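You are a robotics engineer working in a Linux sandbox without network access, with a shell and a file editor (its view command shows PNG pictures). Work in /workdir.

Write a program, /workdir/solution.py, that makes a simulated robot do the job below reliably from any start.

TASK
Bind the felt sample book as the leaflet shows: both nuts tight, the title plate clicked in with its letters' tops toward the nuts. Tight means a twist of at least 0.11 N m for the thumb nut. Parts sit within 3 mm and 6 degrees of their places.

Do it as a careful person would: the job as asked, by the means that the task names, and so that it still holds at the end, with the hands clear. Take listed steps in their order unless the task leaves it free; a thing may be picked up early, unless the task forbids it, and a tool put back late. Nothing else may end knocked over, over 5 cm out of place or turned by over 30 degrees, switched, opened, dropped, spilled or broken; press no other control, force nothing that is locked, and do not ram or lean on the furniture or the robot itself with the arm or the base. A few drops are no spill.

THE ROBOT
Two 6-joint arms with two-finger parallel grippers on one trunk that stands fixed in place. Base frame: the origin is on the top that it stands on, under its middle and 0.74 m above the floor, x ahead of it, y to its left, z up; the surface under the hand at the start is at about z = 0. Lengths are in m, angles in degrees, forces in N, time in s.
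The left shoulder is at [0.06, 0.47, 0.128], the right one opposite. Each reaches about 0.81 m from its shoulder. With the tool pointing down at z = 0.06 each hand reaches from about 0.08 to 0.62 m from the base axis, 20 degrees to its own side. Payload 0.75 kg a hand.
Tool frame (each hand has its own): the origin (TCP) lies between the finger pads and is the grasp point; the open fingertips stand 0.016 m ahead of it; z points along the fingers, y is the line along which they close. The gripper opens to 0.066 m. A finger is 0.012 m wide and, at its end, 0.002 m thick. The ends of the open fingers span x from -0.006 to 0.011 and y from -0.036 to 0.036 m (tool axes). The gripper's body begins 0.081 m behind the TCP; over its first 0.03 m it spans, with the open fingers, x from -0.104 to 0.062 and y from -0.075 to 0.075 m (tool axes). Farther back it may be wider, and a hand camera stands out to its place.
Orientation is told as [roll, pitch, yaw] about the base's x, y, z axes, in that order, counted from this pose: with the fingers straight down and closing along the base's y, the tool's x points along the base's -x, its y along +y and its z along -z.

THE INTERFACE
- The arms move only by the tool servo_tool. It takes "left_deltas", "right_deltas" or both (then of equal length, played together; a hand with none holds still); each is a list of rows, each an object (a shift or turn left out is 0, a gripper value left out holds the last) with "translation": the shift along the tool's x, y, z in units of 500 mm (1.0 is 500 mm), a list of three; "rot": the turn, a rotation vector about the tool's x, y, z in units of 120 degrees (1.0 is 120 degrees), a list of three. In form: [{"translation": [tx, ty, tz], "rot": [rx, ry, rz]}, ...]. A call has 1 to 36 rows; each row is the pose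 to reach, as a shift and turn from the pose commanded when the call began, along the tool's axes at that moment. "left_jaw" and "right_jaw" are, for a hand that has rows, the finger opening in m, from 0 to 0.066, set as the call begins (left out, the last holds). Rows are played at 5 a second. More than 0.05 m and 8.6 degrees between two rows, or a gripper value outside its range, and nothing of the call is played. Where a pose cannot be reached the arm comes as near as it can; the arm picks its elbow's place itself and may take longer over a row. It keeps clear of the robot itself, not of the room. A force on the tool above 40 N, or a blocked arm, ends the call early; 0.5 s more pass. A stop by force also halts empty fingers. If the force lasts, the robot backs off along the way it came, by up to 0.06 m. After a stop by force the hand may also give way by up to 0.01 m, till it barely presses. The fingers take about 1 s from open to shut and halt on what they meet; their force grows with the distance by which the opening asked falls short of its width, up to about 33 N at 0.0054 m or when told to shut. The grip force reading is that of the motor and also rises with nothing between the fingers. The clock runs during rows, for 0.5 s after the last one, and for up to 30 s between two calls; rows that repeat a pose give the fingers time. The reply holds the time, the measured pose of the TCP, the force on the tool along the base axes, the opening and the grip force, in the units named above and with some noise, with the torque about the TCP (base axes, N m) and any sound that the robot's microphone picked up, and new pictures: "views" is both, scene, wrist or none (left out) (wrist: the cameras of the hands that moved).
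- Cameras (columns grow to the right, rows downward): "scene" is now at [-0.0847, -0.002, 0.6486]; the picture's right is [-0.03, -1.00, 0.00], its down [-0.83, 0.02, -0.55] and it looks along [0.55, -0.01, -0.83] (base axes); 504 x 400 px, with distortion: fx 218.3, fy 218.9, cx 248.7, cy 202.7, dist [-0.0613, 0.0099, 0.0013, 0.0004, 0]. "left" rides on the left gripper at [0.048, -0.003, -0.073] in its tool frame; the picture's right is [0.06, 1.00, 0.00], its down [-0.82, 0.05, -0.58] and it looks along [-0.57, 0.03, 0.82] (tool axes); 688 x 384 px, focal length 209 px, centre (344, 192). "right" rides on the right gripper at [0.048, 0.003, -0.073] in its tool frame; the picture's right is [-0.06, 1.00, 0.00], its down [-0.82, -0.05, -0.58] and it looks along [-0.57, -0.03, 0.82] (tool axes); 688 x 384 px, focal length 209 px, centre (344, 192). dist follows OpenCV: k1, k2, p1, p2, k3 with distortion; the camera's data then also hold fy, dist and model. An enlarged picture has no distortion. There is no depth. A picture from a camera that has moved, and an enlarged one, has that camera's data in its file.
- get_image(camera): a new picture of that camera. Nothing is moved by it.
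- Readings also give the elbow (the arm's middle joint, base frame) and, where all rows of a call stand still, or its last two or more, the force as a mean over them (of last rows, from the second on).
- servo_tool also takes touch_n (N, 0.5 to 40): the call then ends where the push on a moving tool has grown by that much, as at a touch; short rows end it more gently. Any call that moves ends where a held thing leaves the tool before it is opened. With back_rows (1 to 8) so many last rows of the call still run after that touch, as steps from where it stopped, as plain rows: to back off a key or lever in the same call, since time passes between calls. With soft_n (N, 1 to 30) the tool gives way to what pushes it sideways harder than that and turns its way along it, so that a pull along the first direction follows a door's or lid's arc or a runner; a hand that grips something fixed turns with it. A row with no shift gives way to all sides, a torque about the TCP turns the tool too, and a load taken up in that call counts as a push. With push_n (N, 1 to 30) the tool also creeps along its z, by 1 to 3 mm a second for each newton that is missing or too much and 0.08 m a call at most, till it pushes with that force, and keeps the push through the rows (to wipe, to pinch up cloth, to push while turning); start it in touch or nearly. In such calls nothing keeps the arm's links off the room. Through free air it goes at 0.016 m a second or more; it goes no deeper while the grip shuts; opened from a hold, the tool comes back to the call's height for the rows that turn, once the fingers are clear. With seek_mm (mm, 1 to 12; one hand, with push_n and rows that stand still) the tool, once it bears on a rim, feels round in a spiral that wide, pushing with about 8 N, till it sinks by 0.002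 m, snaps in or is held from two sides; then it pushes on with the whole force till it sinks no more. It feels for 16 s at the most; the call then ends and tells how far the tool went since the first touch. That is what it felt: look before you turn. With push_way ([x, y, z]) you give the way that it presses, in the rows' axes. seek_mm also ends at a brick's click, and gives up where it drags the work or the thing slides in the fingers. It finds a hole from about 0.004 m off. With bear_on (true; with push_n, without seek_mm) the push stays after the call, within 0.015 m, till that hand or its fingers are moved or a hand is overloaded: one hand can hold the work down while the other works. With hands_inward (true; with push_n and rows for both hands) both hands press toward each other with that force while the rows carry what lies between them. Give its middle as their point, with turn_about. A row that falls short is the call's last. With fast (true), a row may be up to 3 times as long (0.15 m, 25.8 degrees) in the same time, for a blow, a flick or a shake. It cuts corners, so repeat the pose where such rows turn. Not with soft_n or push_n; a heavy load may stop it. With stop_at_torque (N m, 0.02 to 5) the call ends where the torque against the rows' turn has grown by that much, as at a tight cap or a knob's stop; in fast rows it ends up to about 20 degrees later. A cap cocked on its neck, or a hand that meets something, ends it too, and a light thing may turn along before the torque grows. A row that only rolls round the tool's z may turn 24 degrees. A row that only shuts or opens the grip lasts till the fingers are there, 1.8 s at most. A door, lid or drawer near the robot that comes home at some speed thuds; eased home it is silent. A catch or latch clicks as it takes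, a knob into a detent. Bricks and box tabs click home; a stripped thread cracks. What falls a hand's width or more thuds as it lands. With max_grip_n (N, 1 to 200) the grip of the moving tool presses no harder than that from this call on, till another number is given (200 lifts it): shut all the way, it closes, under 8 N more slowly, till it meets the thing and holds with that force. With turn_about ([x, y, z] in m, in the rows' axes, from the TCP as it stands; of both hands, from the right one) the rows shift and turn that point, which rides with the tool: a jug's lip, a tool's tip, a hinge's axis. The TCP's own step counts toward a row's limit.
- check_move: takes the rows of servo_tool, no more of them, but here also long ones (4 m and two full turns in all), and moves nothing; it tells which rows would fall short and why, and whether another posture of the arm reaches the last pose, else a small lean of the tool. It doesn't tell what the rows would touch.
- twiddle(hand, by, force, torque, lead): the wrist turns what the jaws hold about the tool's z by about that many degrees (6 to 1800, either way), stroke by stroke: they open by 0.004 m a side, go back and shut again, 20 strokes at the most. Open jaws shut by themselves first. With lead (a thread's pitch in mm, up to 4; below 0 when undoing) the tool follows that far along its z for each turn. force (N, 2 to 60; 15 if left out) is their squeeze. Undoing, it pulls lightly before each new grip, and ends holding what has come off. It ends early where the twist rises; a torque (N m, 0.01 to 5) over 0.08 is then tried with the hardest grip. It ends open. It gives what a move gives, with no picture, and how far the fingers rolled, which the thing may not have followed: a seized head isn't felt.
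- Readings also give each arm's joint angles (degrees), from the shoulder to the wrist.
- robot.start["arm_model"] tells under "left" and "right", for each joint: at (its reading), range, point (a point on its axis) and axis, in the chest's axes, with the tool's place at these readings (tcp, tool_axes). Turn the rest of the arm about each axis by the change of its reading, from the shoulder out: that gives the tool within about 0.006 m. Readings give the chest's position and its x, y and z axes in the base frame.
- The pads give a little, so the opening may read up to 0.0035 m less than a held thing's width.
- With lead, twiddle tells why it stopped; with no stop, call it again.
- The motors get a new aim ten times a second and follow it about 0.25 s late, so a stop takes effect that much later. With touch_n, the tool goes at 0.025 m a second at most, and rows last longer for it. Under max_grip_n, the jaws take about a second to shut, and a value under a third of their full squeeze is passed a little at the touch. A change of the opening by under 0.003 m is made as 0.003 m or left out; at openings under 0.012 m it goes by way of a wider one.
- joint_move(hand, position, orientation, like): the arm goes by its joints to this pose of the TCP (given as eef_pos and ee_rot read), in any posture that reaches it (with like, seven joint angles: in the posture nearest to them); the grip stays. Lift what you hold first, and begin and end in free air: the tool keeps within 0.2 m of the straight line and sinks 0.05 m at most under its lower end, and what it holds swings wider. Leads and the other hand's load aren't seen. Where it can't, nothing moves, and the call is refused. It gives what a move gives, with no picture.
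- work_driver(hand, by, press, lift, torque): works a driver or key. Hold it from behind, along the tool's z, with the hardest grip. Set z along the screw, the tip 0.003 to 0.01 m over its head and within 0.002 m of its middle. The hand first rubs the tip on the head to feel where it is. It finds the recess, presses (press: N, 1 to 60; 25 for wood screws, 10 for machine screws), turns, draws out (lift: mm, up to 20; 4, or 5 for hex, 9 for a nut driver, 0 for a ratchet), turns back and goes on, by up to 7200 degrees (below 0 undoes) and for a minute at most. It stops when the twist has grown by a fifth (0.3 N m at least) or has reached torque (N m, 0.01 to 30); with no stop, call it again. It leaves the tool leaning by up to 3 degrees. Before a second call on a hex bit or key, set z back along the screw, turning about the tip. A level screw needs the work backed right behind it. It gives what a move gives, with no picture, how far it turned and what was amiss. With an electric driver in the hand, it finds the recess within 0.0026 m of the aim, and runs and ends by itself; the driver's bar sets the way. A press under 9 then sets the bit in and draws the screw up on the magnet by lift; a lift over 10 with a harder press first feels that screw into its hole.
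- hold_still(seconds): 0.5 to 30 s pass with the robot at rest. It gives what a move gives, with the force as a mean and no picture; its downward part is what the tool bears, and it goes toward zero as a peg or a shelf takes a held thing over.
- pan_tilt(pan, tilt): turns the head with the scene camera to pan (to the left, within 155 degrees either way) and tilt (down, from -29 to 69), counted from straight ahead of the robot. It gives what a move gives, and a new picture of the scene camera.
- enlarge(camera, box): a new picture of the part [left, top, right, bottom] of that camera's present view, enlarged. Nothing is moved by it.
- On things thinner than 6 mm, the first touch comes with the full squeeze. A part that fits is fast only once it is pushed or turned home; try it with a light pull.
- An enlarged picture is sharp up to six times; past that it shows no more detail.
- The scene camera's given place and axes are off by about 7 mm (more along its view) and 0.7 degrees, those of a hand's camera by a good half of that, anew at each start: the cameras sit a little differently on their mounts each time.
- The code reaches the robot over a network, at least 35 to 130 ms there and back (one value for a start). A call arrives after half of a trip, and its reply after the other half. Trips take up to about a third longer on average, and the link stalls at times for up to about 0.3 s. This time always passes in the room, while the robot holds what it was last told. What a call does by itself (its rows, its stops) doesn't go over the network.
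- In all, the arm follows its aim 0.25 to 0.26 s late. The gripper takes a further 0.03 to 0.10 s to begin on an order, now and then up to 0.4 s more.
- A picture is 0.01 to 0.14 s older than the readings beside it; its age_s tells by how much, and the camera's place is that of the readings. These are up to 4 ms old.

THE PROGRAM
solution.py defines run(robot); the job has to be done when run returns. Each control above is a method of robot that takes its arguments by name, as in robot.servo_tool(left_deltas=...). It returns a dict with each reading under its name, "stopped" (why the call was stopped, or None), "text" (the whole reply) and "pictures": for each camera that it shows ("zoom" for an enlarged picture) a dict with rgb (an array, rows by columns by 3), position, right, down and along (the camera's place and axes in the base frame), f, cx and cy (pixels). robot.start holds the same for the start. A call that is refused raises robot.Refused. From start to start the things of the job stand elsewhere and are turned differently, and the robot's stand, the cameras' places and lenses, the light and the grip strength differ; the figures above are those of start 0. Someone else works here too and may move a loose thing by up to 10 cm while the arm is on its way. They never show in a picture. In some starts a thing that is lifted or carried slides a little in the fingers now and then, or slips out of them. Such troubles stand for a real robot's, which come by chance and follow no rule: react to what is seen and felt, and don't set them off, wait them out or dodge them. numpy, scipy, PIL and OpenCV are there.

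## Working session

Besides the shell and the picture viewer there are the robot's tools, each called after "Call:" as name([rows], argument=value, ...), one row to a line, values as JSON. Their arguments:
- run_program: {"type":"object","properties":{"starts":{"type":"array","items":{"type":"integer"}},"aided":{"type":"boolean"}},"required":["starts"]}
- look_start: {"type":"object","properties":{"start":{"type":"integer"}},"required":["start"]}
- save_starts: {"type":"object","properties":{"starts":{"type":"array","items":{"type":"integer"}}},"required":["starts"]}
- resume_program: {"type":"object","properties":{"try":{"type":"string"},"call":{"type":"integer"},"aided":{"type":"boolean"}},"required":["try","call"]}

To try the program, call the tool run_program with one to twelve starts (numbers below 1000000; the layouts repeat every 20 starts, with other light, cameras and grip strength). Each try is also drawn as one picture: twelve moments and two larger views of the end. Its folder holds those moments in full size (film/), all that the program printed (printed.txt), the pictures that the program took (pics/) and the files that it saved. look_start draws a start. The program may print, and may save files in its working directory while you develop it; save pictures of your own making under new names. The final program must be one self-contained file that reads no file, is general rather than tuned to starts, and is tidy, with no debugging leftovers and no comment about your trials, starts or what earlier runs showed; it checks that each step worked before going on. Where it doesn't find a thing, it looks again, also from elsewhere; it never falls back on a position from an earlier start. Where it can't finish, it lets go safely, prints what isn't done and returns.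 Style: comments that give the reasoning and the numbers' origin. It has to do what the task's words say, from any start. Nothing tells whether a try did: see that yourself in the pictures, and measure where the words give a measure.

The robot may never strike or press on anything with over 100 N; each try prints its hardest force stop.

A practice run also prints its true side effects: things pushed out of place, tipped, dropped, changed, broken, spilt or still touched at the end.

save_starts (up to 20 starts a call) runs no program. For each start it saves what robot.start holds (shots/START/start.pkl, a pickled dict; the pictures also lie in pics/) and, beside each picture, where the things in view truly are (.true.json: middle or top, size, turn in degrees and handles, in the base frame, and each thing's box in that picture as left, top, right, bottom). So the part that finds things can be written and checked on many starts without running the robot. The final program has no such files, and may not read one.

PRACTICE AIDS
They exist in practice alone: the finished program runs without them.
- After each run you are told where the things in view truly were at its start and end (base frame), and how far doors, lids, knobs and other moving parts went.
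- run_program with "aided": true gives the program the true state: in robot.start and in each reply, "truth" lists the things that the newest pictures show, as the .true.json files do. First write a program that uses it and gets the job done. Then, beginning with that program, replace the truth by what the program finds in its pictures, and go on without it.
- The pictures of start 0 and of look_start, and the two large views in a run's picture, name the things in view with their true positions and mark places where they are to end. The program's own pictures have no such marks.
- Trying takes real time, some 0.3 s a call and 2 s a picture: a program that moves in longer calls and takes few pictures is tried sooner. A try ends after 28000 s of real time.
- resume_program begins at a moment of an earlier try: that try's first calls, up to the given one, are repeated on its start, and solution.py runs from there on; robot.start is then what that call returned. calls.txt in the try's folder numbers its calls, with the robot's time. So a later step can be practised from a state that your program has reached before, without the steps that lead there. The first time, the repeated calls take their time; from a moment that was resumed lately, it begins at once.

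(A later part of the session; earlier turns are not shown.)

```bash
cd /workdir && cat src/b_kit.py src/c_arm.py
```

```text
# ---------------------------------------------------------------- the kit
# Sizes (mm) and colours were measured in close pictures of the kit. The board's axes:
# x away from the robot, y to the left, origin on the table under its middle. A part with
# holes has its origin on its underside, midway between the holes.

TABLE, BOARD, RIM, WOOD = (130, 130, 126), (78, 78, 76), (42, 38, 36), (108, 82, 54)
CARD, STRIP, BRASS, BLACK = (132, 131, 124), (96, 76, 52), (105, 76, 16), (20, 20, 20)
FELTS = {"green": (34, 82, 34), "blue": (28, 50, 112), "red": (112, 28, 26),
         "yellow": (140, 108, 18), "pink": (130, 72, 86)}  # in the leaflet's order
LEAF_PLACES = [(-72, 175), (108, -175), (108, 175), (-72, -175), (18, 175)]
COVER_PLACE = (18, -175)
SPACER_PLACES = [(-90, 335), (0, 335), (90, 335), (-90, -335), (0, -335)]
HOLES = [(0, 40, 3.3), (0, -40, 3.3)]
BOARD_TOP, RAIL_TOP, POST_TOP = 12 * MM, 20 * MM, 42 * MM  # the posts from the back's underside
RESTING = spread_of([0.3, 0.3, 0.15], [0.1, 0.1, 0.15])  # how far a thing at rest may be off
IN_NEST = spread_of([0.7, 0.7, 0.1], [0.1, 0.1, 0.6])  # the back cover has 1 mm of play
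JOLTED = spread_of([2, 1, 0.1], [0.1, 0.1, 0.8])  # an opening finger can push it right across that


class Part(Thing):
    """A thing to be handled. T is None while it is lost, and `last` is where it was last known.

    It is gripped across `width` at `middle`, with the fingers' lowest corner `bite` below
    its underside, and it adds `rise` to the stack.
    """

    play = spread_of([0.35, 0.35, 0.4], [0.2, 0.6, 0.35])  # 6 mm holes on 5 mm posts
    near_seat = 3 * MM
    yaw_step, look_alike = 4, (0, np.pi)
    # How it may lie, as (head start in edges met, tilt, spread): flat is the likeliest.
    postures = [(10, np.zeros(3), spread_of([3, 3, 0.2], [0.2, 0.2, 3]))] + [
        (0, np.array([x, y, 0]) * DEG, spread_of(5, [6, 10, 4]))
        for x, y in [*product((0, -14, 14), (0, -25, 25)), (0, -50), (0, 50), (0, -75), (0, 75)]]

    def __init__(self, name, solids, T, middle, width, rise, bite=1.7):
        super().__init__(name, solids, T, RESTING)
        self.middle, self.width, self.rise, self.bite = np.array(middle) * MM, width * MM, rise * MM, bite * MM
        self.last, self.home = T[:3, 3], T @ pose(at=self.middle)  # home: on its rails
        self.seat = None  # its place in the back cover's axes
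        self.misses = 0  # how often in a row the fingers failed to get it

    def lose(self):
        if self.T is not None:
            self.T, self.last, self.rides = None, self.T[:3, 3], None


class Nut(Part):
    play = spread_of([0.15, 0.15, 1], 0.5)
    near_seat = 8 * MM  # beside the post it would lie farther off; on it, it must never be lifted
    yaw_step, look_alike = 360, (0,)
    postures = [(5, np.array([tilt, 0, 0]), spread_of([3, 3, 0.2], 0.2)) for tilt in (0, np.pi)] + [
        (0, np.array([np.cos(way), np.sin(way), 0]) * tilt * DEG, spread_of([3, 3, 1], 12))
        for tilt in (90, 55, 135) for way in np.arange(10) * np.pi / 5]

    def __init__(self, near):
        super().__init__("thumb nut", nut_solids(), near, (0, 0, 8.1), 18, 13)
        self.lose()  # the nuts have no fixed place


def board_solids():
    solids = [box((-600, 600), (-900, 900), (-10, 0), TABLE, edges=False),
              box((-140, 140), (-415, 415), (0, 12), RIM),
              box((-136, 136), (-415, 415), (11, 12.5), BOARD),
              box((141, 400), (-260, 260), (0, 0.5), 0.6 * np.array(TABLE), edges=False)]  # in the leaflet's shade
    for s in (-1, 1):
        for x, y in SPACER_PLACES:
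            solids.append(box((x - 14, x + 14), (y + s * 46, y + s * 54), (12, 20), WOOD))
        for x, y in LEAF_PLACES + [COVER_PLACE]:
            solids.append(box((x - 34.5, x - 8.5), (y + s * 41, y + s * 49), (12, 20), WOOD))
        solids.append(box((86, 114), (s * 12, s * 20), (12, 20), WOOD))
        solids.append(drum(35, s * 40, [(2, 12), (2, 19)], 0.8 * np.array(WOOD), sides=12))
        for t in (-1, 1):  # the corners of the nest
            solids.append(box((t * 28.3 - 60, t * 36 - 60), (s * 55.7, s * 77), (12, 15), WOOD))
            solids.append(box((t * 14.7 - 60, t * 36 - 60), (s * 69.3, s * 77), (12, 15), WOOD))
    return solids


def leaflet_solids():
    return [Solid([(x, y, z) for x, z in ((162, 0), (172, 0), (358, 266), (348, 266)) for y in (-230, 230)],
                  TABLE, edges=False)]


def leaf_solids(number, felt):
    return [box((-44, 8), (-57, 65), (0, 2), CARD, holes=HOLES),
            box((-40.8, -11.1), (-52.8, 61), (1.5, 4.6), felt),
            box((8 - 10.4 * number, -2.4 - 10.4 * number), (-68, -57), (0, 2), felt, edges=False)]


def cover_solids():
    frame = [box((-27 + s * 10.4, -27 + s * 12.1), (-28.3, 36.3), (2, 5), BRASS) for s in (-1, 1)]
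    frame += [box((-39.1, -14.9), (4 + s * 30.5, 4 + s * 32.3), (2, 5), BRASS) for s in (-1, 1)]
    return [box((-44, 8), (-57, 65), (0, 3), (20, 54, 52), holes=HOLES)] + frame


def back_solids():
    posts = [drum(0, y, [(2.5, 4), (2.5, 40.9), (1.6, 42)], BRASS) for _, y, _ in HOLES]
    return [box((-46, 10), (-69, 69), (0, 4.8), (34, 36, 42))] + posts


def nut_solids():
    """Collar, cone, knurled head and top, and the bore's two dark mouths. The head mirrors the dark ground."""
    return [drum(0, 0, [(6.2, 0), (6.2, 2)], BRASS),
            drum(0, 0, [(6.2, 1.8), (8.9, 3.8)], BRASS, sides=24),
            drum(0, 0, [(8.9, 3.8), (8.9, 11.9)], 0.75 * np.array(BRASS), sides=24),
            drum(0, 0, [(8.9, 11.9), (7.7, 13)], BRASS, sides=24),
            *[drum(0, 0, [(r, z - 0.03), (r, z + 0.03)], (40, 28, 8)) for r, z in ((3.5, 0), (2.7, 13))]]


def finger_solids(opening):
    """The fingers, from the middle of their ends: true to shape for 20 mm, masked beyond."""
    solids = []
    for s in (-1, 1):
        def level(z, xs, ys):
            return [(x, s * (opening / MM / 2 + y), z) for x in xs for y in ys]
        solids += [Solid(level(0, (-1.25, 8.85), (0, 1.55)) + level(-20, (-8.8, 12.6), (2.1, 10.6)), BLACK),
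                   Solid(level(-15, (-7.7, 12.3), (1, 9)) + level(-80, (-37, 25), (5, 42)), None),
                   Solid(level(-58, (-19, 28), (16, 110)) + level(-85, (-19, 28), (16, 110)), None)]
    return solids


@lru_cache
def hand_solids(narrow, wide):
    """The room that the hand takes while its fingers go between two openings, with 1.5 mm to spare."""
    solids = [box((-104, 62), (-75, 75), (-127, -97), None), box((-45, 45), (-45, 45), (-230, -127), None),
              box((28, 67), (-25, 25), (-110, -76), None)]  # body, wrist and camera
    for s in (-1, 1):
        def level(z, xs, thickness):
            return [(x, s * y, z) for x in xs for y in (narrow / MM / 2, wide / MM / 2 + thickness)]
        solids += [Solid(level(0, (-2.7, 10.3), 3) + level(-20, (-10.3, 14.1), 12), None),
                   Solid(level(-20, (-10.3, 14.1), 12) + level(-85, (-38, 28), 43), None)]
    return solids


class Kit:
    """Everything on the board, where it is believed to be."""

    def __init__(self, T):
        def at(x, y, z=RAIL_TOP / MM):
            return T @ pose(at=np.array([x, y, z]) * MM)
        self.board = Thing("board", board_solids(), T)
        self.leaflet = Thing("leaflet", leaflet_solids(), T)
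        self.back = Part("back cover", back_solids(), at(-42, 0, 12), (-18, 0, 0), 56, 5, bite=-1)
        self.pages = []  # bottom to top, as the leaflet shows them
        for number, (colour, felt) in enumerate(FELTS.items()):
            self.pages += [
                Part(f"{colour} leaf", leaf_solids(number, felt), at(*LEAF_PLACES[number]), (-18, 0, 0), 52, 2),
                Part(f"spacer {number + 1}", [box((-8, 8), (-57, 57), (0, 2.9), STRIP, holes=HOLES)],
                     at(*SPACER_PLACES[number]), (0, 0, 0), 16, 3)]
        self.cover = Part("front cover", cover_solids(), at(*COVER_PLACE), (-18, 0, 0), 52, 3, bite=0.4)
        self.pages.append(self.cover)
        for page, height in zip(self.pages, np.cumsum([part.rise for part in [self.back, *self.pages]])):
            page.seat = pose(at=height * UP)
        self.plate = Part("title plate", [box((-10.3, 10.3), (-30.5, 30.5), (0, 5.3), (135, 135, 132))],
                          at(100, 0), (0, 0, 0), 20, 6, bite=-1.8)
        self.plate.seat = self.cover.seat @ pose(at=np.array([-27, 4, 3]) * MM)
        self.nuts = [Nut(at(60, 0)), Nut(at(60, 0))]

    def things(self):
        things = (self.board, self.leaflet, self.back, *self.pages, self.plate, *self.nuts)
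        return [t for t in things if t.T is not None and (t.rides is not self.back or self.back.T is not None)]

    def bound(self):
        return [t for t in self.things() if t.rides is self.back]

    def book(self):
        """The back cover and what is bound to it as one part, with its middle on its top."""
        solids = [Solid(apply(part.seat, solid.corners) / MM, solid.colour,
                        edges=len(solid.edges) > 0 and part.spread is not None)
                  for part in self.bound() for solid in part.solids]
        height = sum(part.rise for part in self.bound() if part in self.pages) + self.back.rise
        return Part("book", self.back.solids + solids, self.back.T, (-18, 0, height / MM), 56, 0)

    def seated(self, part):
        """Whether the part lies in its seat, in any way round that has the same shape."""
        if part.seat is None:
            return False
        there = apply(self.back.T @ part.seat, part.shape())
        return np.linalg.norm(part.corners()[:, None] - there, axis=2).min(1).max() < part.near_seat

    def hangs(self, page):
        """Whether a page is jammed aslant with both holes on the posts."""
        holes = np.array(HOLES) * [MM, MM, 0]
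        there = apply(inverse(self.back.T) @ page.T, holes)
        return page.T[2, 2] < np.cos(8 * DEG) and np.abs(np.abs(there) - np.abs(holes))[:, :2].max() < 2.5 * MM

    def bind(self, part):
        """From now on the part is taken to lie in its seat and to move with the back cover."""
        part.T, part.rides = self.back.T @ part.seat, self.back
        self.disturb()

    def disturb(self):
        """After a touch the book may stand anywhere in its play, and its upper parts in theirs."""
        self.back.spread = IN_NEST
        buried = [t for t in self.bound() if t in self.pages][:-2]
        for part in self.bound():
            part.T, part.spread = self.back.T @ part.seat, None if part in buried else part.play

    def within(self, points):
        """The space where parts are sought: the board and the table around it, up to the leaflet."""
        local = apply(inverse(self.board.T), points)
        return (local[..., 0] > -0.26) & (local[..., 0] < 0.172) & (np.abs(local[..., 1]) < 0.5)


# ---------------------------------------------------------------- an arm

JOINTS = [0, 1, 3, 4, 5, 6]  # the third of the seven readings is no joint
TIPS = pose(at=(0, 0, 16 * MM))  # "tool" below is the middle of the finger ends, 16 mm past the TCP
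FINGERS_DOWN = np.diag([-1.0, 1.0, -1.0])
ROLL = np.eye(6)[5]  # the last joint, here counted anticlockwise as seen from behind either hand
SUBSETS = [np.flatnonzero([k >> j & 1 for j in range(6)]) for k in range(1, 64)]

# What lies between an arm's readings and the truth, as standard deviations: the arm's
# stand, its joints' zeros, their flex per metre of lever, the camera's seat on its mount,
# and a rest that changes with the posture.
STAND, ZEROS, FLEX, MOUNT, REST = slice(0, 6), slice(6, 12), slice(12, 18), slice(18, 24), slice(24, 30)
REST_SPREAD = spread_of(0.6, 0.1)
ERROR_SPREAD = block_diag(spread_of([14, 12, 1.5], [0.2, 0.2, 1]),
                          np.diag((np.array([1.5, 1, 1, 3, 2.5, 3, 0.1, 2, 2, 2, 2, 0.1]) * DEG) ** 2),
                          spread_of([0.6, 0.6, 0.3], 0.5), REST_SPREAD)

# Measured in free air: a joint hangs below its command by SAG per metre of lever, and friction
# holds it STICKING + GRINDING * lever short of there. It lands within about SCATTER.
SAG = np.array([0, 2.05, 1.6, 0, 0, 0]) * DEG
STICKING = np.array([0.2, 0.15, 0.2, 0.16, 0.2, 0.17]) * DEG
GRINDING = np.array([0, 1.4, 1.0, 0, 0, 0]) * DEG
SAG_LOAD = 8  # N on the hand bend the joints as far as SAG
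SCATTER = 0.17 * DEG

# The elbow reads 11 degrees when the arm is straight. Plans keep 25 mm of reach in hand for
# the way there and for aligning, and 10 degrees of roll.
STRETCHED, BENT, ROLLED = 16 * DEG, 45 * DEG, 160 * DEG


class Setback(Exception):
    """A step did not work out."""


class Arm:
    """One arm. Poses are true ones: its pictures teach it how far off its readings are."""

    def __init__(self, robot, side):
        self.robot, self.side, self.sign = robot, side, 1 if side == "left" else -1
        start, model = robot.start, robot.start["arm_model"][side]
        chest = pose(np.transpose(start["chest axes"]), start["chest position"])
        self.mirror = np.where(ROLL, -np.sign(np.dot(model["axis"][-1], model["tool_axes"][2])), 1)
        self.home = np.array(model["at"])[JOINTS] * DEG * self.mirror
        self.limits = np.sort(np.array(model["range"])[JOINTS] * DEG * self.mirror[:, None]) + [4 * DEG, -4 * DEG]
        self.limits[[2, 4], 0] = STRETCHED  # neither the elbow nor the wrist may flip
        self.points = apply(chest, np.array(model["point"])[JOINTS])
        self.axes = unit(np.array(model["axis"])[JOINTS] @ chest[:3, :3].T) * self.mirror[:, None]
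        self.end = chest @ pose(np.transpose(model["tool_axes"]), model["tcp"])
        self.end[:3, :3] = turn(turn_vector(self.end[:3, :3]))
        self.errors, self.spread = np.zeros(len(ERROR_SPREAD)), ERROR_SPREAD.copy()
        self.trim = np.zeros((2, 6))  # learnt extra lead for each joint, going down and going up
        self.held = self.grip = self.taken_from = None
        self.heard = ""
        self.read(start)
        self.looked_from = self.aim = self.easy = self.q
        self.sent = self.chain(self.q)[0]
        self.field = View(start["pictures"][side], camera_pose(start["pictures"][side]))
        self.mount = inverse(self.sent) @ self.field.T
        self.eye = inverse(TIPS) @ self.mount

    def chain(self, q):
        """The TCP as the robot reads it at these joint angles, and its Jacobian."""
        moved, axes, points = np.eye(4), np.empty((6, 3)), np.empty((6, 3))
        for j, rot in enumerate(turn(self.axes * (q - self.home)[:, None])):
            axes[j], points[j] = moved[:3, :3] @ self.axes[j], apply(moved, self.points[j])
            moved = moved @ pose(rot, self.points[j] - rot @ self.points[j])
        T = moved @ self.end
        return T, np.vstack([np.cross(axes, T[:3, 3] - points).T, axes.T])

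    def ask(self, control, **arguments):
        try:
            return control(**arguments)
        except self.robot.Refused as refusal:
            raise Setback(refusal) from refusal

    def read(self, reply):
        self.reply, self.opening = reply, reply[f"{self.side}_opening"]
        self.heard += reply.get("heard") or ""
        self.q = np.array(reply[f"{self.side}_joint angles"])[JOINTS] * DEG * self.mirror
        rot = Rotation.from_euler("xyz", reply[f"{self.side}_ee_rot"], degrees=True).as_matrix()
        self.refine(pose(rot @ FINGERS_DOWN, reply[f"{self.side}_eef_pos"]), 1)

    def refine(self, tcp, trust):
        """The joints read to 0.1 degree only; the TCP's reading refines them about fivefold."""
        T, jacobian = self.chain(self.q)
        weight = 1 / leeway_of(1, 1)
        self.q = self.q + np.linalg.lstsq(np.vstack([jacobian * weight[:, None], np.eye(6) * trust / DEG]),
                                          np.r_[gap(tcp, T) * weight, np.zeros(6)], rcond=None)[0]

    def picture(self, around=None):
        """A picture from the hand, enlarged up to threefold around the points if any are given."""
        if around is None:
            picture = self.ask(self.robot.get_image, camera=self.side)["pictures"][self.side]
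        else:
            self.field.T, size = self.camera(), self.field.size
            pixels = self.field.project(around)
            half = size / 2 * np.clip(np.max((np.ptp(pixels, axis=0) + 30) / size), 1 / 3, 1)
            middle = np.clip((pixels.min(0) + pixels.max(0)) / 2, half, size - half)
            box = np.r_[middle - half, middle + half].round().astype(int).tolist()
            picture = self.ask(self.robot.enlarge, camera=self.side, box=box)["pictures"]["zoom"]
        self.refine(camera_pose(picture) @ inverse(self.mount), 0.1)  # a joint may have slipped meanwhile
        return picture

    def tool(self, q=None, errors=None):
        q, errors = self.q if q is None else q, self.errors if errors is None else errors
        bent = q + errors[ZEROS] + errors[FLEX] * self.chain(q)[1][2]
        return nudged(nudged(np.eye(4), errors[STAND]) @ self.chain(bent)[0] @ TIPS, errors[REST])

    def camera(self, errors=None):
        errors = self.errors if errors is None else errors
        return self.tool(errors=errors) @ nudged(np.eye(4), errors[MOUNT]) @ self.eye

    def camera_doubt(self):
        """How the camera's pose depends on the errors, and its spread before a new picture."""
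        keep = np.ones(len(self.errors))
        keep[REST] = np.exp(-np.linalg.norm((self.q - self.looked_from)[:5]) / (40 * DEG) - 0.01)
        self.errors, self.spread, self.looked_from = self.errors * keep, self.spread * np.outer(keep, keep), self.q
        self.spread[REST, REST] += REST_SPREAD * (1 - keep[-1] ** 2)
        now = self.camera()
        slopes = np.column_stack([gap(self.camera(self.errors + 1e-6 * e), now) / 1e-6 for e in np.eye(len(keep))])
        return slopes, slopes @ self.spread @ slopes.T + spread_of(0.05, 0.02)

    def learn(self, slopes, before, seen_from, after):
        """A Kalman update from where a picture turned out to be taken."""
        gain = self.spread @ slopes.T @ np.linalg.inv(before)
        self.errors = self.errors + gain @ gap(seen_from, self.camera())
        self.spread = self.spread - gain @ (before - after) @ gain.T

    def slopes(self, q, point):
        """The Jacobian of a point that moves with the tool."""
        T, jacobian = self.chain(q + self.errors[ZEROS])
        jacobian[:3] += np.cross(jacobian[3:].T, point - T[:3, 3]).T
        return jacobian

    def arched(self, T, height):
        """T raised along the shoulder's arc, which slopes outward by about one in seven.

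        For a plumb step the wrist would have to help, and having less friction it would start first.
        """
        out = T[:3, 3] - [*self.points[0][:2], self.points[1][2]]
        return pose(at=height * (UP - out[2] * (out - out[2] * UP) / np.sum(out[:2] ** 2))) @ T

    def solve(self, goal, q):
        """Joint angles near q that bring the tool to goal. At a joint's limit, the attitude gives way."""
        left = self.tool(q)[:3, :3].T @ goal[:3, :3]
        q = q - ROLL * np.arctan2(left[1, 0] - left[0, 1], left[0, 0] + left[1, 1])
        weight = 1 / leeway_of(1, 3)
        for _ in range(25):
            T, room = self.tool(q), np.where(ROLL, [[-np.inf], [np.inf]], self.limits.T - q)
            step = lsq_linear(self.slopes(q, T[:3, 3]) * weight[:, None], gap(goal, T) * weight, room, "bvls").x
            q = q + step / max(1, np.abs(step).max() / 0.3)
            if np.abs(step).max() < 1e-4:
                break
        return np.r_[q[:5], np.clip((q[5] + np.pi) % (2 * np.pi) - np.pi, *self.limits[5])]

    def reaches(self, goal):
        q = self.solve(goal, self.easy)
        inside = q[2] > BENT and q[4] > 2 * STRETCHED and abs(q[5]) < ROLLED
        return inside and np.abs(gap(goal, self.tool(q))).max() < 1e-3

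    def command(self, q, way):
        """What to ask of the joints so that they get to q, moving each the given way (-1 to 1)."""
        lever = -self.chain(q)[1][2]
        lead = STICKING + GRINDING * np.abs(lever) + np.where(way > 0, self.trim[1], self.trim[0])
        return q - SAG * lever + way * lead + (1 - np.abs(way)) * (self.trim[1] - self.trim[0]) / 2

    def rows(self, before, aim):
        """A step of the joints, cut to what rows may do: 50 mm and 8.6 degrees, or 24 of roll alone."""
        step = gap(self.chain(aim)[0], self.chain(before)[0])
        if np.array_equal(aim[:5], before[:5]):
            length = abs(aim[5] - before[5]) / (23 * DEG)
        else:
            length = max(np.linalg.norm(step[:3]) / (45 * MM), np.linalg.norm(step[3:]) / (8.2 * DEG))
        return np.linspace(before, aim, int(length) + 2)[1:]

    def play(self, aims, jaw=None, **options):
        """Send joint commands as rows. Rows count from the last commanded pose, so that is tracked."""
        aims = [row for before, aim in zip([self.aim, *aims], aims) for row in self.rows(before, aim)]
        for first in range(0, len(aims), 36):
            poses = [self.chain(aim)[0] for aim in aims[first:first + 36]]
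            steps = [inverse(self.sent) @ T for T in poses]
            options[f"{self.side}_deltas"] = [
                {"translation": (D[:3, 3] / 0.5).tolist(), "rot": (turn_vector(D[:3, :3]) / (120 * DEG)).tolist()}
                for D in steps]
            if jaw is not None:
                options[f"{self.side}_jaw"] = float(jaw)
            self.read(self.ask(self.robot.servo_tool, **options))
            self.sent, self.aim = poses[-1], aims[first + len(poses) - 1]
            if self.reply["stopped"]:
                self.sent, self.aim = self.chain(self.q)[0], self.q  # a stop leaves the command where the arm is
                raise Setback(self.reply["stopped"])

    def hold(self, rows=1, jaw=None, **options):
        self.play([self.aim] * rows, jaw, **options)

    def roll(self, by):
        self.play([self.aim + ROLL * by])

    def bend(self, force):
        """What to add to the joints' command so that the hand bears straight down with this force.

        Asking for a deeper pose would push sideways too, through the wrist.
        """
        return -SAG * self.chain(self.q)[1][2] * force / SAG_LOAD

    def press(self, force, rows=3, **options):
        self.play([self.command(self.q, np.sign(self.bend(1))) + self.bend(force)] * rows, **options)

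    def twist(self):
        """The torque that resists a clockwise roll."""
        return -np.dot(self.reply[f"{self.side}_torque"], self.chain(self.q)[0][:3, 2])

    def resync(self):
        """A joint move is the one way to give the commanded pose outright; this one stays in place."""
        self.aim = self.command(self.q, np.zeros(6))
        self.sent = self.chain(self.aim)[0]
        angles = Rotation.from_matrix(self.sent[:3, :3] @ FINGERS_DOWN).as_euler("xyz", degrees=True)
        self.read(self.ask(self.robot.joint_move, hand=self.side, position=self.sent[:3, 3].tolist(),
                           orientation=angles.tolist()))

    def follow(self, path, touching=False, bear=0, **options):
        """Lead the joints along a path, then ease off to where friction holds them best."""
        start, goal = self.q, path[-1]
        way = np.clip(np.diff([start, *path], axis=0) / (0.08 * DEG), -1, 1)
        aims = [self.command(q, w) + self.bend(bear) for q, w in zip(path, way)]
        idle = np.all(np.array(path) == start, axis=0)
        aims = [np.where(idle, self.aim, aim) for aim in aims + aims[-1:] + [self.command(goal, 0 * goal)]]
        self.play(aims, **options)
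        if not touching:
            for j in np.flatnonzero(np.abs(way[-1]) == 1):
                up = int(way[-1, j] > 0)
                self.trim[up, j] = np.clip(self.trim[up, j] + 0.3 * (goal - self.q)[j] * way[-1, j],
                                           -STICKING[j], 2 * STICKING[j] + 0.5 * GRINDING[j])

    def move(self, *goals, pace=25 * MM, **options):
        """Straight lines through the goals, at most `pace` and 7 degrees a row.

        The roll is led by its joint, so it goes the way round that keeps within its range.
        """
        path = [self.q]
        for goal in goals:
            first, last = path[-1], self.solve(goal, path[-1])
            if np.linalg.norm(gap(goal, self.tool(last))[:3]) > 3 * MM:
                raise Setback(f"the {self.side} arm cannot reach {goal[:3, 3].round(3)}")
            start, roll = self.tool(first * (1 - ROLL)), last[5] - first[5]
            step = gap(self.tool(last * (1 - ROLL)), start)
            count = int(max(np.linalg.norm(step[:3]) / pace, (np.linalg.norm(step[3:]) + abs(roll)) / (7 * DEG))) + 1
            for share in np.arange(1, count + 1) / count:
                path.append(np.r_[self.solve(nudged(start, step * share), path[-1])[:5], first[5] + share * roll])
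        self.follow(path[1:], **options)

    def nudge(self, goal, frame, leeway, **options):
        """One small step of tool @ frame toward goal, by the joints that leave the least error.

        Every joint that moves adds its scatter, so the long levers stay still where they can.
        """
        now = self.tool() @ frame
        slopes, miss = self.slopes(self.q, now[:3, 3]) / leeway[:, None], gap(goal, now) / leeway
        best = None
        for subset in SUBSETS:
            part = slopes[:, subset]
            step = np.linalg.solve(part.T @ part + np.eye(len(subset)) / (4 * DEG) ** 2, part.T @ miss)
            cost = np.sum((part @ step - miss) ** 2) + np.sum(part ** 2) * SCATTER ** 2
            if best is None or cost < best[0]:
                best = cost, subset, step
        q = self.q.copy()
        q[best[1]] += best[2] / max(1, np.abs(best[2]).max() / (4 * DEG))  # what one row may turn
        self.follow([q], **options)

    def settle(self, goal, frame, leeway, tries=12, **options):
        """Nudge until within the leeway (shifts and turns about the base's axes).

        A tilt gets twice its leeway, as mending it takes the joints that scatter most.
        """
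        for _ in range(tries):
            if np.all(np.abs(gap(goal, self.tool() @ frame)) < leeway * [1, 1, 1, 2, 2, 1]):
                return True
            self.nudge(goal, frame, leeway, **options)
        return False
```

```bash
cd /workdir && sed -n 1,420p src/d_job.py
```

```text
# ---------------------------------------------------------------- the job

WIDE_OPEN = 0.066
CRUISE = 0.075  # the posts' tips stand 0.054 m high
PAD = np.array([3.8, 0, 0]) * MM  # the middle of a finger's end lies a little off the wrist's axis
IN_GRIP = spread_of([2.5, 0.7, 1.2], [1.5, 3.5, 1])  # tool axes: flat pads leave sliding and pivoting
END_RADIUS = 6.5 * MM  # from the middle of a finger's end to its corners, with some room
SPINS = [turn(UP * angle * DEG) for angle in sorted(range(-180, 180, 15), key=abs)]
LEDGE = 10 * MM  # the posts' threaded ends are this long, and thinner than the rest
PITCH, LEAD_IN = 0.9 * MM, 4.5 * MM  # as seen; a nut sinks this far onto a post before it bites
STROKE = 135 * DEG  # either way; after three quarters of a turn the pads centre the nut the other way too
TIGHT = 0.17  # N m beyond the wrist's friction: the 0.11 asked, and three times the reading's noise
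SURE = 40  # edges met less edges missed, in a close picture; a part that is there scores 50 to 200
TIPS_BOX = [258, 108, 430, 204]  # the part of a hand camera's picture that holds the finger ends


def find_board(view):
    """Slide and turn the pattern of the coloured parts over the table until the hues agree."""
    pixel = 4 * MM
    table = from_above(np.array([0.35, 0, 0.024]), pixel, 400)
    pixels = view.project(table.on_level(all_pixels(table), 0.024))
    hues = tones(sample(view.smooth(1), pixels))[..., 1:]
    hues = (hues - np.median(hues[view.holds(pixels)], axis=0)) * view.holds(pixels)[..., None]
    model = from_above(np.array([0, 0, 0.024]), pixel, 220)
    pattern = np.nan_to_num(tones(render(model, Kit(np.eye(4)).things(), all_pixels(model))[0]))[..., 1:]
    pattern = (pattern - pattern.mean((0, 1))).astype(np.float32)
    found = []
    for yaw in np.arange(-90, 90, 1.5):
        turned = cv2.warpAffine(pattern, cv2.getRotationMatrix2D(tuple(model.centre), yaw, 1), tuple(model.size))
        _, score, _, corner = cv2.minMaxLoc(cv2.matchTemplate(hues.astype(np.float32), turned, cv2.TM_CCORR))
        found.append((score / np.sum(pattern ** 2), yaw, corner))
    score, yaw, corner = max(found)
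    return level_pose(table.on_level(corner + model.centre, 0.024) * [1, 1, 0], yaw * DEG), score


def pointing(across, lean):
    """Tool axes for fingers that close along `across`, leaning so that the camera's side goes down."""
    return np.column_stack([np.cross(across, -UP), across, -UP]) @ turn([0, -lean, 0])


def crosswise(side, lean=0):
    """The same for fingers that close along x, with the camera toward +y (side 1) or -y (side -1)."""
    return pointing(np.array([side, 0.0, 0]), lean * DEG)


def spiral(k):
    """The k-th offset of a search that spreads evenly from its middle, by the golden angle."""
    return turn(UP * k * 137.5 * DEG)[0] * np.sqrt(k)


def gape(part):
    return min(WIDE_OPEN, part.width + 0.014)


class Binder:
    def __init__(self, robot):
        self.robot = robot
        self.arms = [Arm(robot, "left"), Arm(robot, "right")]
        self.kit = self.working = None
        self.book_checked = False

    def park(self, arm, **options):
        """Over the bare table beside the trunk, out of the other arm's way and the head's view."""
        rest = pose(crosswise(arm.sign), (0.14, arm.sign * 0.28, 0.15))
        now = arm.tool()
        arm.move(raised(now, max(0, CRUISE - now[2, 3])), rest, pace=35 * MM, **options)
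        self.working = None

    def find_fingers(self, arm):
        """The camera sits differently at each start: find the finger ends in its view, against the bare table."""
        behind = Thing("table", [box((-300, 300), (-300, 300), (100, 110), TABLE, edges=False)], np.eye(4))
        for before, y in ((0.07, 0.26), (0.09, 0.22), (0.11, 0.18)):
            spot = (self.kit.board.corners()[8:16, 0].min() - before, arm.sign * y, 0.08)
            arm.move(pose(crosswise(arm.sign), spot), jaw=0.038)
            view = View(arm.ask(self.robot.enlarge, camera=arm.side, box=TIPS_BOX)["pictures"]["zoom"], arm.eye)
            fingers = Thing("fingers", finger_solids(arm.opening), np.eye(4), spread_of(3, 0.25))
            ends = outline(view, fingers, 12)[0]
            fingers.T = pose(at=dark_shift(view, ends[ends[:, 2] > -0.012], 0.02))
            edges, _ = fit(view, [fingers, behind], [fingers], [(4, 4), (2, 4), (1, 4), (1, 3)])
            print("fingers", edges.met.mean(), (inverse(fingers.T) @ arm.eye)[:3, 3] / MM)  #D
            if edges.met.mean() > 0.75:
                arm.eye = inverse(fingers.T) @ arm.eye
                return
        raise Setback(f"the {arm.side} camera does not show its fingers")

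    def surroundings(self, arm):
        return self.kit.things() + [Thing("fingers", finger_solids(arm.opening), arm.tool(), rides=CAMERA)]

    def look(self, arm, around=None):
        """Take a picture with a hand's camera and correct the arm and the things by it.

        The view's `found` lists the things whose edges are where they are now believed to be.
        """
        picture = arm.picture(around)
        slopes, before = arm.camera_doubt()
        view, things, held = View(picture, arm.camera()), self.surroundings(arm), arm.held
        if held:
            held.T, held.spread = arm.tool() @ arm.grip, turned_spread(IN_GRIP, arm.tool()[:3, :3])
        free = [t for t in things if t.spread is not None and view.holds(view.project(t.corners())).any()]
        marks = [self.kit.board] + [t for t in free if t is not held]
        # The landmarks lie about 0.15 m from the camera.
        blur = view.f * np.sqrt(np.linalg.eigvalsh(before[:3, :3] / 0.15 ** 2 + before[3:, 3:])[-1])
        if coarse_levels(blur):
            fit(view, things, [], coarse_levels(blur), before, marks)
        for thing in free:
            if coarse_levels(view.blur(thing)):
                fit(view, things, [thing], coarse_levels(view.blur(thing)))
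        edges, after = fit(view, things, free, [(1, 4), (1, 2)], before, marks)
        arm.learn(slopes, before, view.T, after[:6, :6])
        if held:
            arm.grip = inverse(arm.tool()) @ arm.camera() @ inverse(view.T) @ held.T
        self.note(arm, view, things, edges, blur)  #D
        view.things, view.found = things, []
        for k, thing in enumerate(free, 1):
            if edges.bear_out(things.index(thing), thing.T, 0.35 if thing is held else 0.55):  # the hand shades it
                view.found.append(thing)
                thing.spread = at_least(after[6 * k:6 * k + 6, 6 * k:6 * k + 6], RESTING)
        return view

    def is_clear(self, tool, part=None, shut=False):
        """Whether a hand at this pose is clear of everything but the part it is after."""
        openings = (0, 0) if shut else (part.width, gape(part)) if part else (0, WIDE_OPEN)
        hand = Thing("hand", hand_solids(*openings), tool)
        others = [thing for thing in self.kit.things() if part is None or part not in (thing, thing.rides)]
        return all(clearance(hand, thing) > 0 for thing in others)

    def can_be(self, arm, tool, part=None):
        return arm.reaches(tool) and self.is_clear(tool, part)

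    def hover(self, spot, height, back=0.0, swing=0.0):
        """Bring the nearer hand's camera to face a spot from above, or slantwise from `back` before it."""
        arm = min(self.arms, key=lambda arm: np.linalg.norm(spot - arm.points[0]))
        across = turn(UP * swing) @ unit(np.cross(UP, spot - arm.points[0]))
        for lean in range(0, 50, 10):
            rot = pointing(across, lean * DEG)
            tool = pose(rot, spot - height * rot[:, 2] - back * np.cross(across, UP))
            if self.can_be(arm, tool):
                self.travel(arm, tool, jaw=WIDE_OPEN)
                return arm
        return None

    def travel(self, arm, goal, **options):
        """Up, across above the posts, and down to the goal, with the other arm parked."""
        if self.working not in (None, arm):
            self.park(self.working)
        self.working = arm
        if "jaw" in options and arm.tool()[2, 3] < CRUISE - 0.015:  # fingers must not move beside a post
            arm.move(raised(arm.tool(), CRUISE - arm.tool()[2, 3]))
        now = arm.tool()
        arm.move(*[raised(T, CRUISE - T[2, 3]) for T in (now, goal) if T[2, 3] < CRUISE], goal, **options)

    def find(self, part):
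        """Look for a lost part: where it was last known, then over the whole board, nearest first."""
        grid = product((-110, 0, 110), range(-300, 301, 100))
        spots = apply(self.kit.board.T, [(x * MM, y * MM, RAIL_TOP) for x, y in grid])
        near, tried = np.r_[part.last[:2], RAIL_TOP], []
        for spot in [near, *sorted(spots, key=lambda spot: np.linalg.norm(spot - near))]:
            arm = self.hover(spot, 0.12)
            if arm:
                for place, _ in likely_places(self.look(arm), self.surroundings(arm), part, spot, self.kit.within):
                    print("  candidate", place / MM)  #D
                    if all(np.linalg.norm(place - other) > 0.02 for other in tried):
                        tried.append(place)
                        if self.recognise(part, place):
                            return
        raise Setback(f"the {part.name} is nowhere to be seen")

    def recognise(self, part, place):
        """Look closely at a likely place, and from the side too, until one way of lying is left."""
        ways, around = [], place + 2 * (part.shape() - part.middle)
        for back, swing in ((0, 0), (0.13, 0), (0.13, 50), (0.13, -50)):
            arm = self.hover(place, 0.06, back, swing * DEG)
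            if arm is None:
                continue
            view, others = self.look(arm, around), self.surroundings(arm)
            ways = weigh(view, others, part, ways)
            if not ways or ways[0][0] < SURE:
                places = likely_places(view, others, part, place, self.kit.within)
                if not places:
                    return False
                ways = ways_to_lie(view, others, part, *places[0])
                if part.seat is not None and np.linalg.norm((self.kit.back.T[:3, 3] - place)[:2]) < 0.08:
                    ways.append((10, self.kit.back.T @ part.seat, part.play))
                ways = weigh(view, others, part, ways)
            print("  ways", [(int(w), int(np.arccos(T[2, 2]) / DEG)) for w, T, _ in ways[:8]], ways[0][1][:3, 3] / MM)  #D
            if ways[0][0] >= SURE and all(T[:3, 2] @ ways[0][1][:3, 2] > np.cos(15 * DEG) for _, T, _ in ways):
                break
        if ways and ways[0][0] >= SURE:
            _, part.T, part.spread = ways[0]
        return part.T is not None

    def find_kit(self):
        """The head looks for the board as it stands, then past the parked arms, then to either side."""
        for pan in (None, 0, 25, -25):
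            reply = self.robot.start if pan is None else self.robot.pan_tilt(pan=pan, tilt=56)
            picture = reply["pictures"]["scene"]
            board, agreement = find_board(View(picture, camera_pose(picture)))
            print("board", board[:3, 3], turn_vector(board[:3, :3]) / DEG, agreement)  #D
            if agreement > 0.4:  # the head's small pictures wash the hues out to about 0.65
                return Kit(board)
        raise Setback("the board is nowhere to be seen")

    def prepare(self):
        """Find the kit, and let each arm learn its errors from two pictures of it."""
        for arm in self.arms:
            self.park(arm)
            arm.resync()
        self.kit = self.find_kit()
        for arm in self.arms:
            self.find_fingers(arm)
            for y, z in ((200, 170), (110, 110)):
                arm.move(self.kit.board.T @ pose(crosswise(arm.sign), np.array([-30, arm.sign * y, z]) * MM))
                self.look(arm)
            self.park(arm)
        for nut in self.kit.nuts:  # they are sought now, so that no finger comes down on one
            with suppress(Setback):
                self.find(nut)

    # ------------------------------------------------------------ taking and leaving

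    def by_nearness(self, T):
        return sorted(self.arms, key=lambda arm: np.linalg.norm(T[:3, 3] - arm.points[0]))

    def flat_grips(self, part):
        """Arms and tool poses (the part's axes) that close on a flat part's long edges, handiest first.

        The wrist leans toward its own shoulder, which lengthens the reach. A part on rails
        is gripped past its underside, one on a bare surface with the finger ends down on that.
        """
        for bite in (part.bite, min(part.bite, -0.2 * MM)):
            for along in (0, 14, -14):
                for lean in (12, 20, 28, 36, -12) if bite == part.bite else (0, 12, 24, 36, -12):
                    for arm in self.by_nearness(part.T):
                        for side in (arm.sign, -arm.sign):
                            rot = crosswise(side, lean)
                            depth = bite - END_RADIUS * abs(np.sin(lean * DEG))
                            yield arm, pose(rot, part.middle + [0, along * MM, -depth] - rot @ PAD)

    def rough_grips(self, part):
        """Grips that only serve to move a flat part that leans or is hemmed in.

        The hand may slope less than the part does. Its lower finger comes down beside the
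        lower edge as far as there is room, and follows the ground from there as it closes.
        """
        slope = np.arctan2(part.T[2, 0], part.T[2, 2])
        for share, along, lean in product((0.5, 0.15, 1), (0, 20, -20, 45, -45), (0, 15, 30)):
            skew = turn([0, slope * (1 - share), 0])
            edge = np.array([-np.sign(slope) * part.width / 2, 0, 0])
            at = part.middle + [0, along * MM, 0] + skew[:, 2] * (edge @ skew[:, 2] + END_RADIUS * np.sin(lean * DEG))
            for arm, side in product(self.by_nearness(part.T), (1, -1)):
                rot = skew @ crosswise(side * arm.sign, lean)
                if arm.reaches(part.T @ pose(rot, at)):
                    for height in np.arange(0.5, 1.6 + 7 * abs(np.sin(slope)), 1) * MM:
                        yield arm, pose(rot, at - rot @ PAD + height * part.T[2, :3])

    def nut_grips(self, nut, leans):
        """Arms and tool poses (the nut's axes) that close on its head, about square to its axis.

        The finger ends go 3.5 mm past its middle. Where the ground is in the way they stay
        higher, and take it with the pads' lower side.
        """
        middle, axis = apply(nut.T, nut.middle), nut.T[:3, 2]
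        upright = abs(axis[2]) > np.cos(10 * DEG)
        for height, lean, arm, spin in product((0, 1.5, 3, 4.5), leans, self.by_nearness(nut.T), SPINS):
            across = spin @ unit(np.cross(UP, middle - arm.points[0] if upright else axis))
            if abs(across @ axis) < np.sin(11 * DEG):
                rot = pointing(across, lean * DEG)
                end = middle + (3.5 * rot[:, 2] + height * (UP - 0.8 * np.sign(lean) * rot[:, 0])) * MM
                yield arm, inverse(nut.T) @ pose(rot, end - rot @ PAD)

    def choose(self, part, grips, goals):
        """The first grip that suits both where the part lies and one of its goals, with that goal."""
        for arm, grip in grips:
            if self.can_be(arm, part.T @ grip, part):
                for goal in goals(arm, grip):
                    if self.can_be(arm, goal @ grip, part):
                        return arm, grip, goal
        return None

    def pick(self, arm, part, grip, rough=False):
        self.travel(arm, raised(part.T @ grip, 0.015 + np.ptp(part.corners()[:, 2])), jaw=gape(part))
        part.spread = at_least(part.spread, spread_of([1, 1, 0.15], [0.1, 0.1, 1]))
        if part not in self.look(arm).found:
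            raise Setback("it is not where it was")
        self.close_on(arm, part, grip, rough)

    def close_on(self, arm, part, grip, rough=False):
        tool = part.T @ grip
        arm.move(raised(tool, 0.008), pace=8 * MM)
        arm.settle(tool, np.eye(4), leeway_of([1.2, 1.2, 0.7], [1.5, 1, 1]), touching=rough)
        if rough or part in self.kit.pages and not self.is_clear(raised(tool, -2 * MM), part):
            # A thin edge is only caught with the finger ends on the ground. Fingers that slope
            # have to sink by up to 7 mm as they close, and the arm gives about 1 mm a newton.
            arm.nudge(raised(tool, -2 * MM), np.eye(4), leeway_of([1.2, 1.2, 0.7], 1.5), touching=True)
            arm.press(1 + 8 * abs(tool[2, 1]), rows=2)
        arm.hold(1, jaw=0)
        print("  shut", arm.opening, inverse(part.T) @ arm.tool()[:, 3] / MM)  #D
        narrowest = 0.5 * MM if rough else part.width - 4 * MM  # the pads give by up to 3.5 mm
        if not narrowest < arm.opening < part.width + 1.5 * MM:
            part.misses += 1
            raise Setback("the fingers missed it")
        arm.held, arm.grip, arm.taken_from = part, inverse(arm.tool()) @ part.T, arm.tool()
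        arm.grip[1, 3] -= apply(arm.grip, part.middle)[1]  # the fingers centre it
        part.rides, part.misses = CAMERA, 0

    def take(self, part, goal):
        """Pick up a flat part in a grip that suits a goal (back cover's axes), or move it to a better place."""
        plan = part.misses < 2 and self.choose(part, self.flat_grips(part), lambda arm, grip: [self.kit.back.T @ goal])
        if not plan:
            moved = part.misses % 2 == 0 and self.lay_out(part) or self.rake(part)
            raise Setback("it lay badly and has been moved" if moved else "no grip reaches it")
        arm, grip, _ = plan
        self.pick(arm, part, grip)
        return arm

    def lay_out(self, part):
        """Take a part as it comes and let it down on free rails, as level as the hand's lean allows."""
        slope = np.arctan2(part.T[2, 0], part.T[2, 2])
        free = [other.home for other in self.kit.pages if other is part or other.rides is self.kit.back]
        free.sort(key=lambda home: np.linalg.norm(gap(home, part.T)[:3]))
        goals = []
        for left, height, home, heading in product((0, 0.4, 0.7), (2, 9, 16), free, (0, np.pi)):
            rot = turn(UP * heading) @ turn([0, -left * slope, 0])
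            lowest = ((part.shape() - part.middle) @ rot[2]).min()
            goals.append(home @ pose(rot, (height * MM - lowest) * UP - rot @ part.middle))
        plan = self.choose(part, self.rough_grips(part),
                           lambda arm, grip: [goal for goal in goals if abs((goal @ grip)[2, 1]) < np.sin(40 * DEG)])
        if plan:
            arm, grip, goal = plan
            print("  lay out", slope / DEG, arm.side, (part.T @ grip)[2, :3], (goal @ grip)[2, :3], goal[:3, 3] / MM)  #D
            self.pick(arm, part, grip, rough=True)
            self.put_down(arm, goal @ grip)
        return bool(plan)

    def rake(self, part):
        """Push a part by a long edge to where it lies level, with room for the fingers."""
        middle, ground = apply(part.T, part.middle), part.corners()[:, 2].min()
        across = unit(np.cross(part.T[:3, 1], UP))
        level = pose(np.column_stack([across, np.cross(UP, across), UP]), [*middle[:2], ground + 1 * MM])
        for distance, side in product((0.02, 0.03, 0.045), (1, -1)):
            moved = Thing(part.name, part.solids, level @ pose(at=[side * distance, 0, 0] - part.middle))
            edge = apply(part.T, part.middle - [side * part.width / 2, 0, 0])
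            if (all(clearance(moved, thing) > 0 for thing in self.kit.things() if thing is not part)
                    and self.is_clear(moved.T @ pose(crosswise(1), part.middle), part)
                    and self.shove(part, edge, side * across, side * across * distance, bear=1.5)):
                part.misses = 0
                return True
        return False

    def shove(self, part, point, facing, way, bear=0):
        """Push a point of a part along a way, with shut fingers that have their flat back toward `facing`."""
        for tilt, lean, arm, side in product((0, 14, -14, 28, -28), (0, 15), self.by_nearness(part.T), (1, -1)):
            rot = turn(np.cross(UP, facing) * tilt * DEG) @ pointing(side * facing, lean * DEG)
            tool = pose(rot, point - 0.003 * unit(way) - rot @ PAD + END_RADIUS * np.sin(lean * DEG) * UP)
            end = pose(at=way + 0.003 * unit(way)) @ tool
            if arm.reaches(tool) and arm.reaches(end) and self.is_clear(raised(tool, 1.5 * MM), part, shut=True):
                self.travel(arm, raised(tool, 0.02), jaw=0)
                self.look(arm)
                arm.move(raised(tool, 0.006), pace=8 * MM)
                arm.settle(tool, np.eye(4), leeway_of([0.8, 0.8, 1], 3), tries=8, touching=True)
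                arm.move(end, pace=3 * MM, touching=True, bear=bear)
                print("  shoved", part.name, tilt, lean, point / MM, way / MM, gap(arm.tool(), end)[:3] / MM, arm.reply[f"{arm.side}_force"])  #D
                arm.move(raised(pose(at=-0.002 * unit(way)) @ arm.tool(), 0.02), pace=8 * MM, touching=True)
                return True
        return False

    def book_shows(self, arm, spread):
        """Whether a picture finds the back cover, or what is bound to it, within this spread."""
        back = self.kit.back
        self.kit.disturb()
        back.spread = spread
        return any(back in (thing, thing.rides) for thing in self.look(arm, back.corners()).found)

    def find_book(self):
        """Look for the book all over the board. If it shows nowhere, a fallen page hides it where it was."""
        book = self.kit.book()
        was = book.T
        for part in (book, self.kit.back):
            part.lose()
        with suppress(Setback):
            self.find(book)
        self.kit.back.T = was if book.T is None else book.T

    def nest_book(self):
        """A mishap can drag the book onto the 3 mm high corners of its nest or beyond: lift it back in."""
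        back, self.book_checked = self.kit.back, True
        nest = back.home @ pose(at=-back.middle)
        for lifts in range(6):
            arm, back.T = self.hover(back.home[:3, 3], 0.09), nest
            if not lifts and self.book_shows(arm, IN_NEST):
                return
            shows = [self.book_shows(arm, spread_of([doubt, doubt, 1], [1, 2, 0.7 * doubt])) for doubt in (7, 2)]
            if shows[-1]:
                back.T = level_pose([*back.T[:2, 3], BOARD_TOP], np.arctan2(back.T[1, 0], back.T[0, 0]))
            else:
                back.T = nest
                self.find_book()
            print("  nest", shows, gap(back.T, nest) / leeway_of(1, 1))  #D
            self.kit.disturb()
            plan = self.choose(back, self.flat_grips(back), lambda arm, grip: [nest])
            if plan is None or np.abs(back.corners() - apply(nest, back.shape())).max() < 2 * MM:
                return
            arm, grip, _ = plan
            self.travel(arm, raised(back.T @ grip, 0.045), jaw=WIDE_OPEN)
            self.close_on(arm, back, grip)
            arm.move(raised(arm.tool(), 0.02), raised(nest, 0.02) @ inverse(arm.grip), pace=4 * MM)
            back.T = arm.tool() @ arm.grip
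            self.book_shows(arm, IN_NEST)  # this tells how it sits in the fingers
            arm.move(raised(nest, 0.009) @ inverse(arm.grip), pace=4 * MM)
            aligned = leeway_of([0.35, 0.35, 1], [0.6, 1.5, 0.25])
            arm.settle(raised(nest, 0.006), arm.grip, aligned, tries=20)
            arm.nudge(nest, arm.grip, aligned, touching=True)
            # It may have landed on a corner again; rubbed round in a small circle, it drops in.
            circle = [pose(at=3 * MM * spin[0]) for spin in turn(np.outer(np.arange(8), UP) * 60 * DEG)] + [np.eye(4)]
            arm.move(*[shift @ nest @ inverse(arm.grip) for shift in circle], pace=2 * MM, touching=True, bear=2)
            self.release(arm)

    def release(self, arm, rise=0.04):
```

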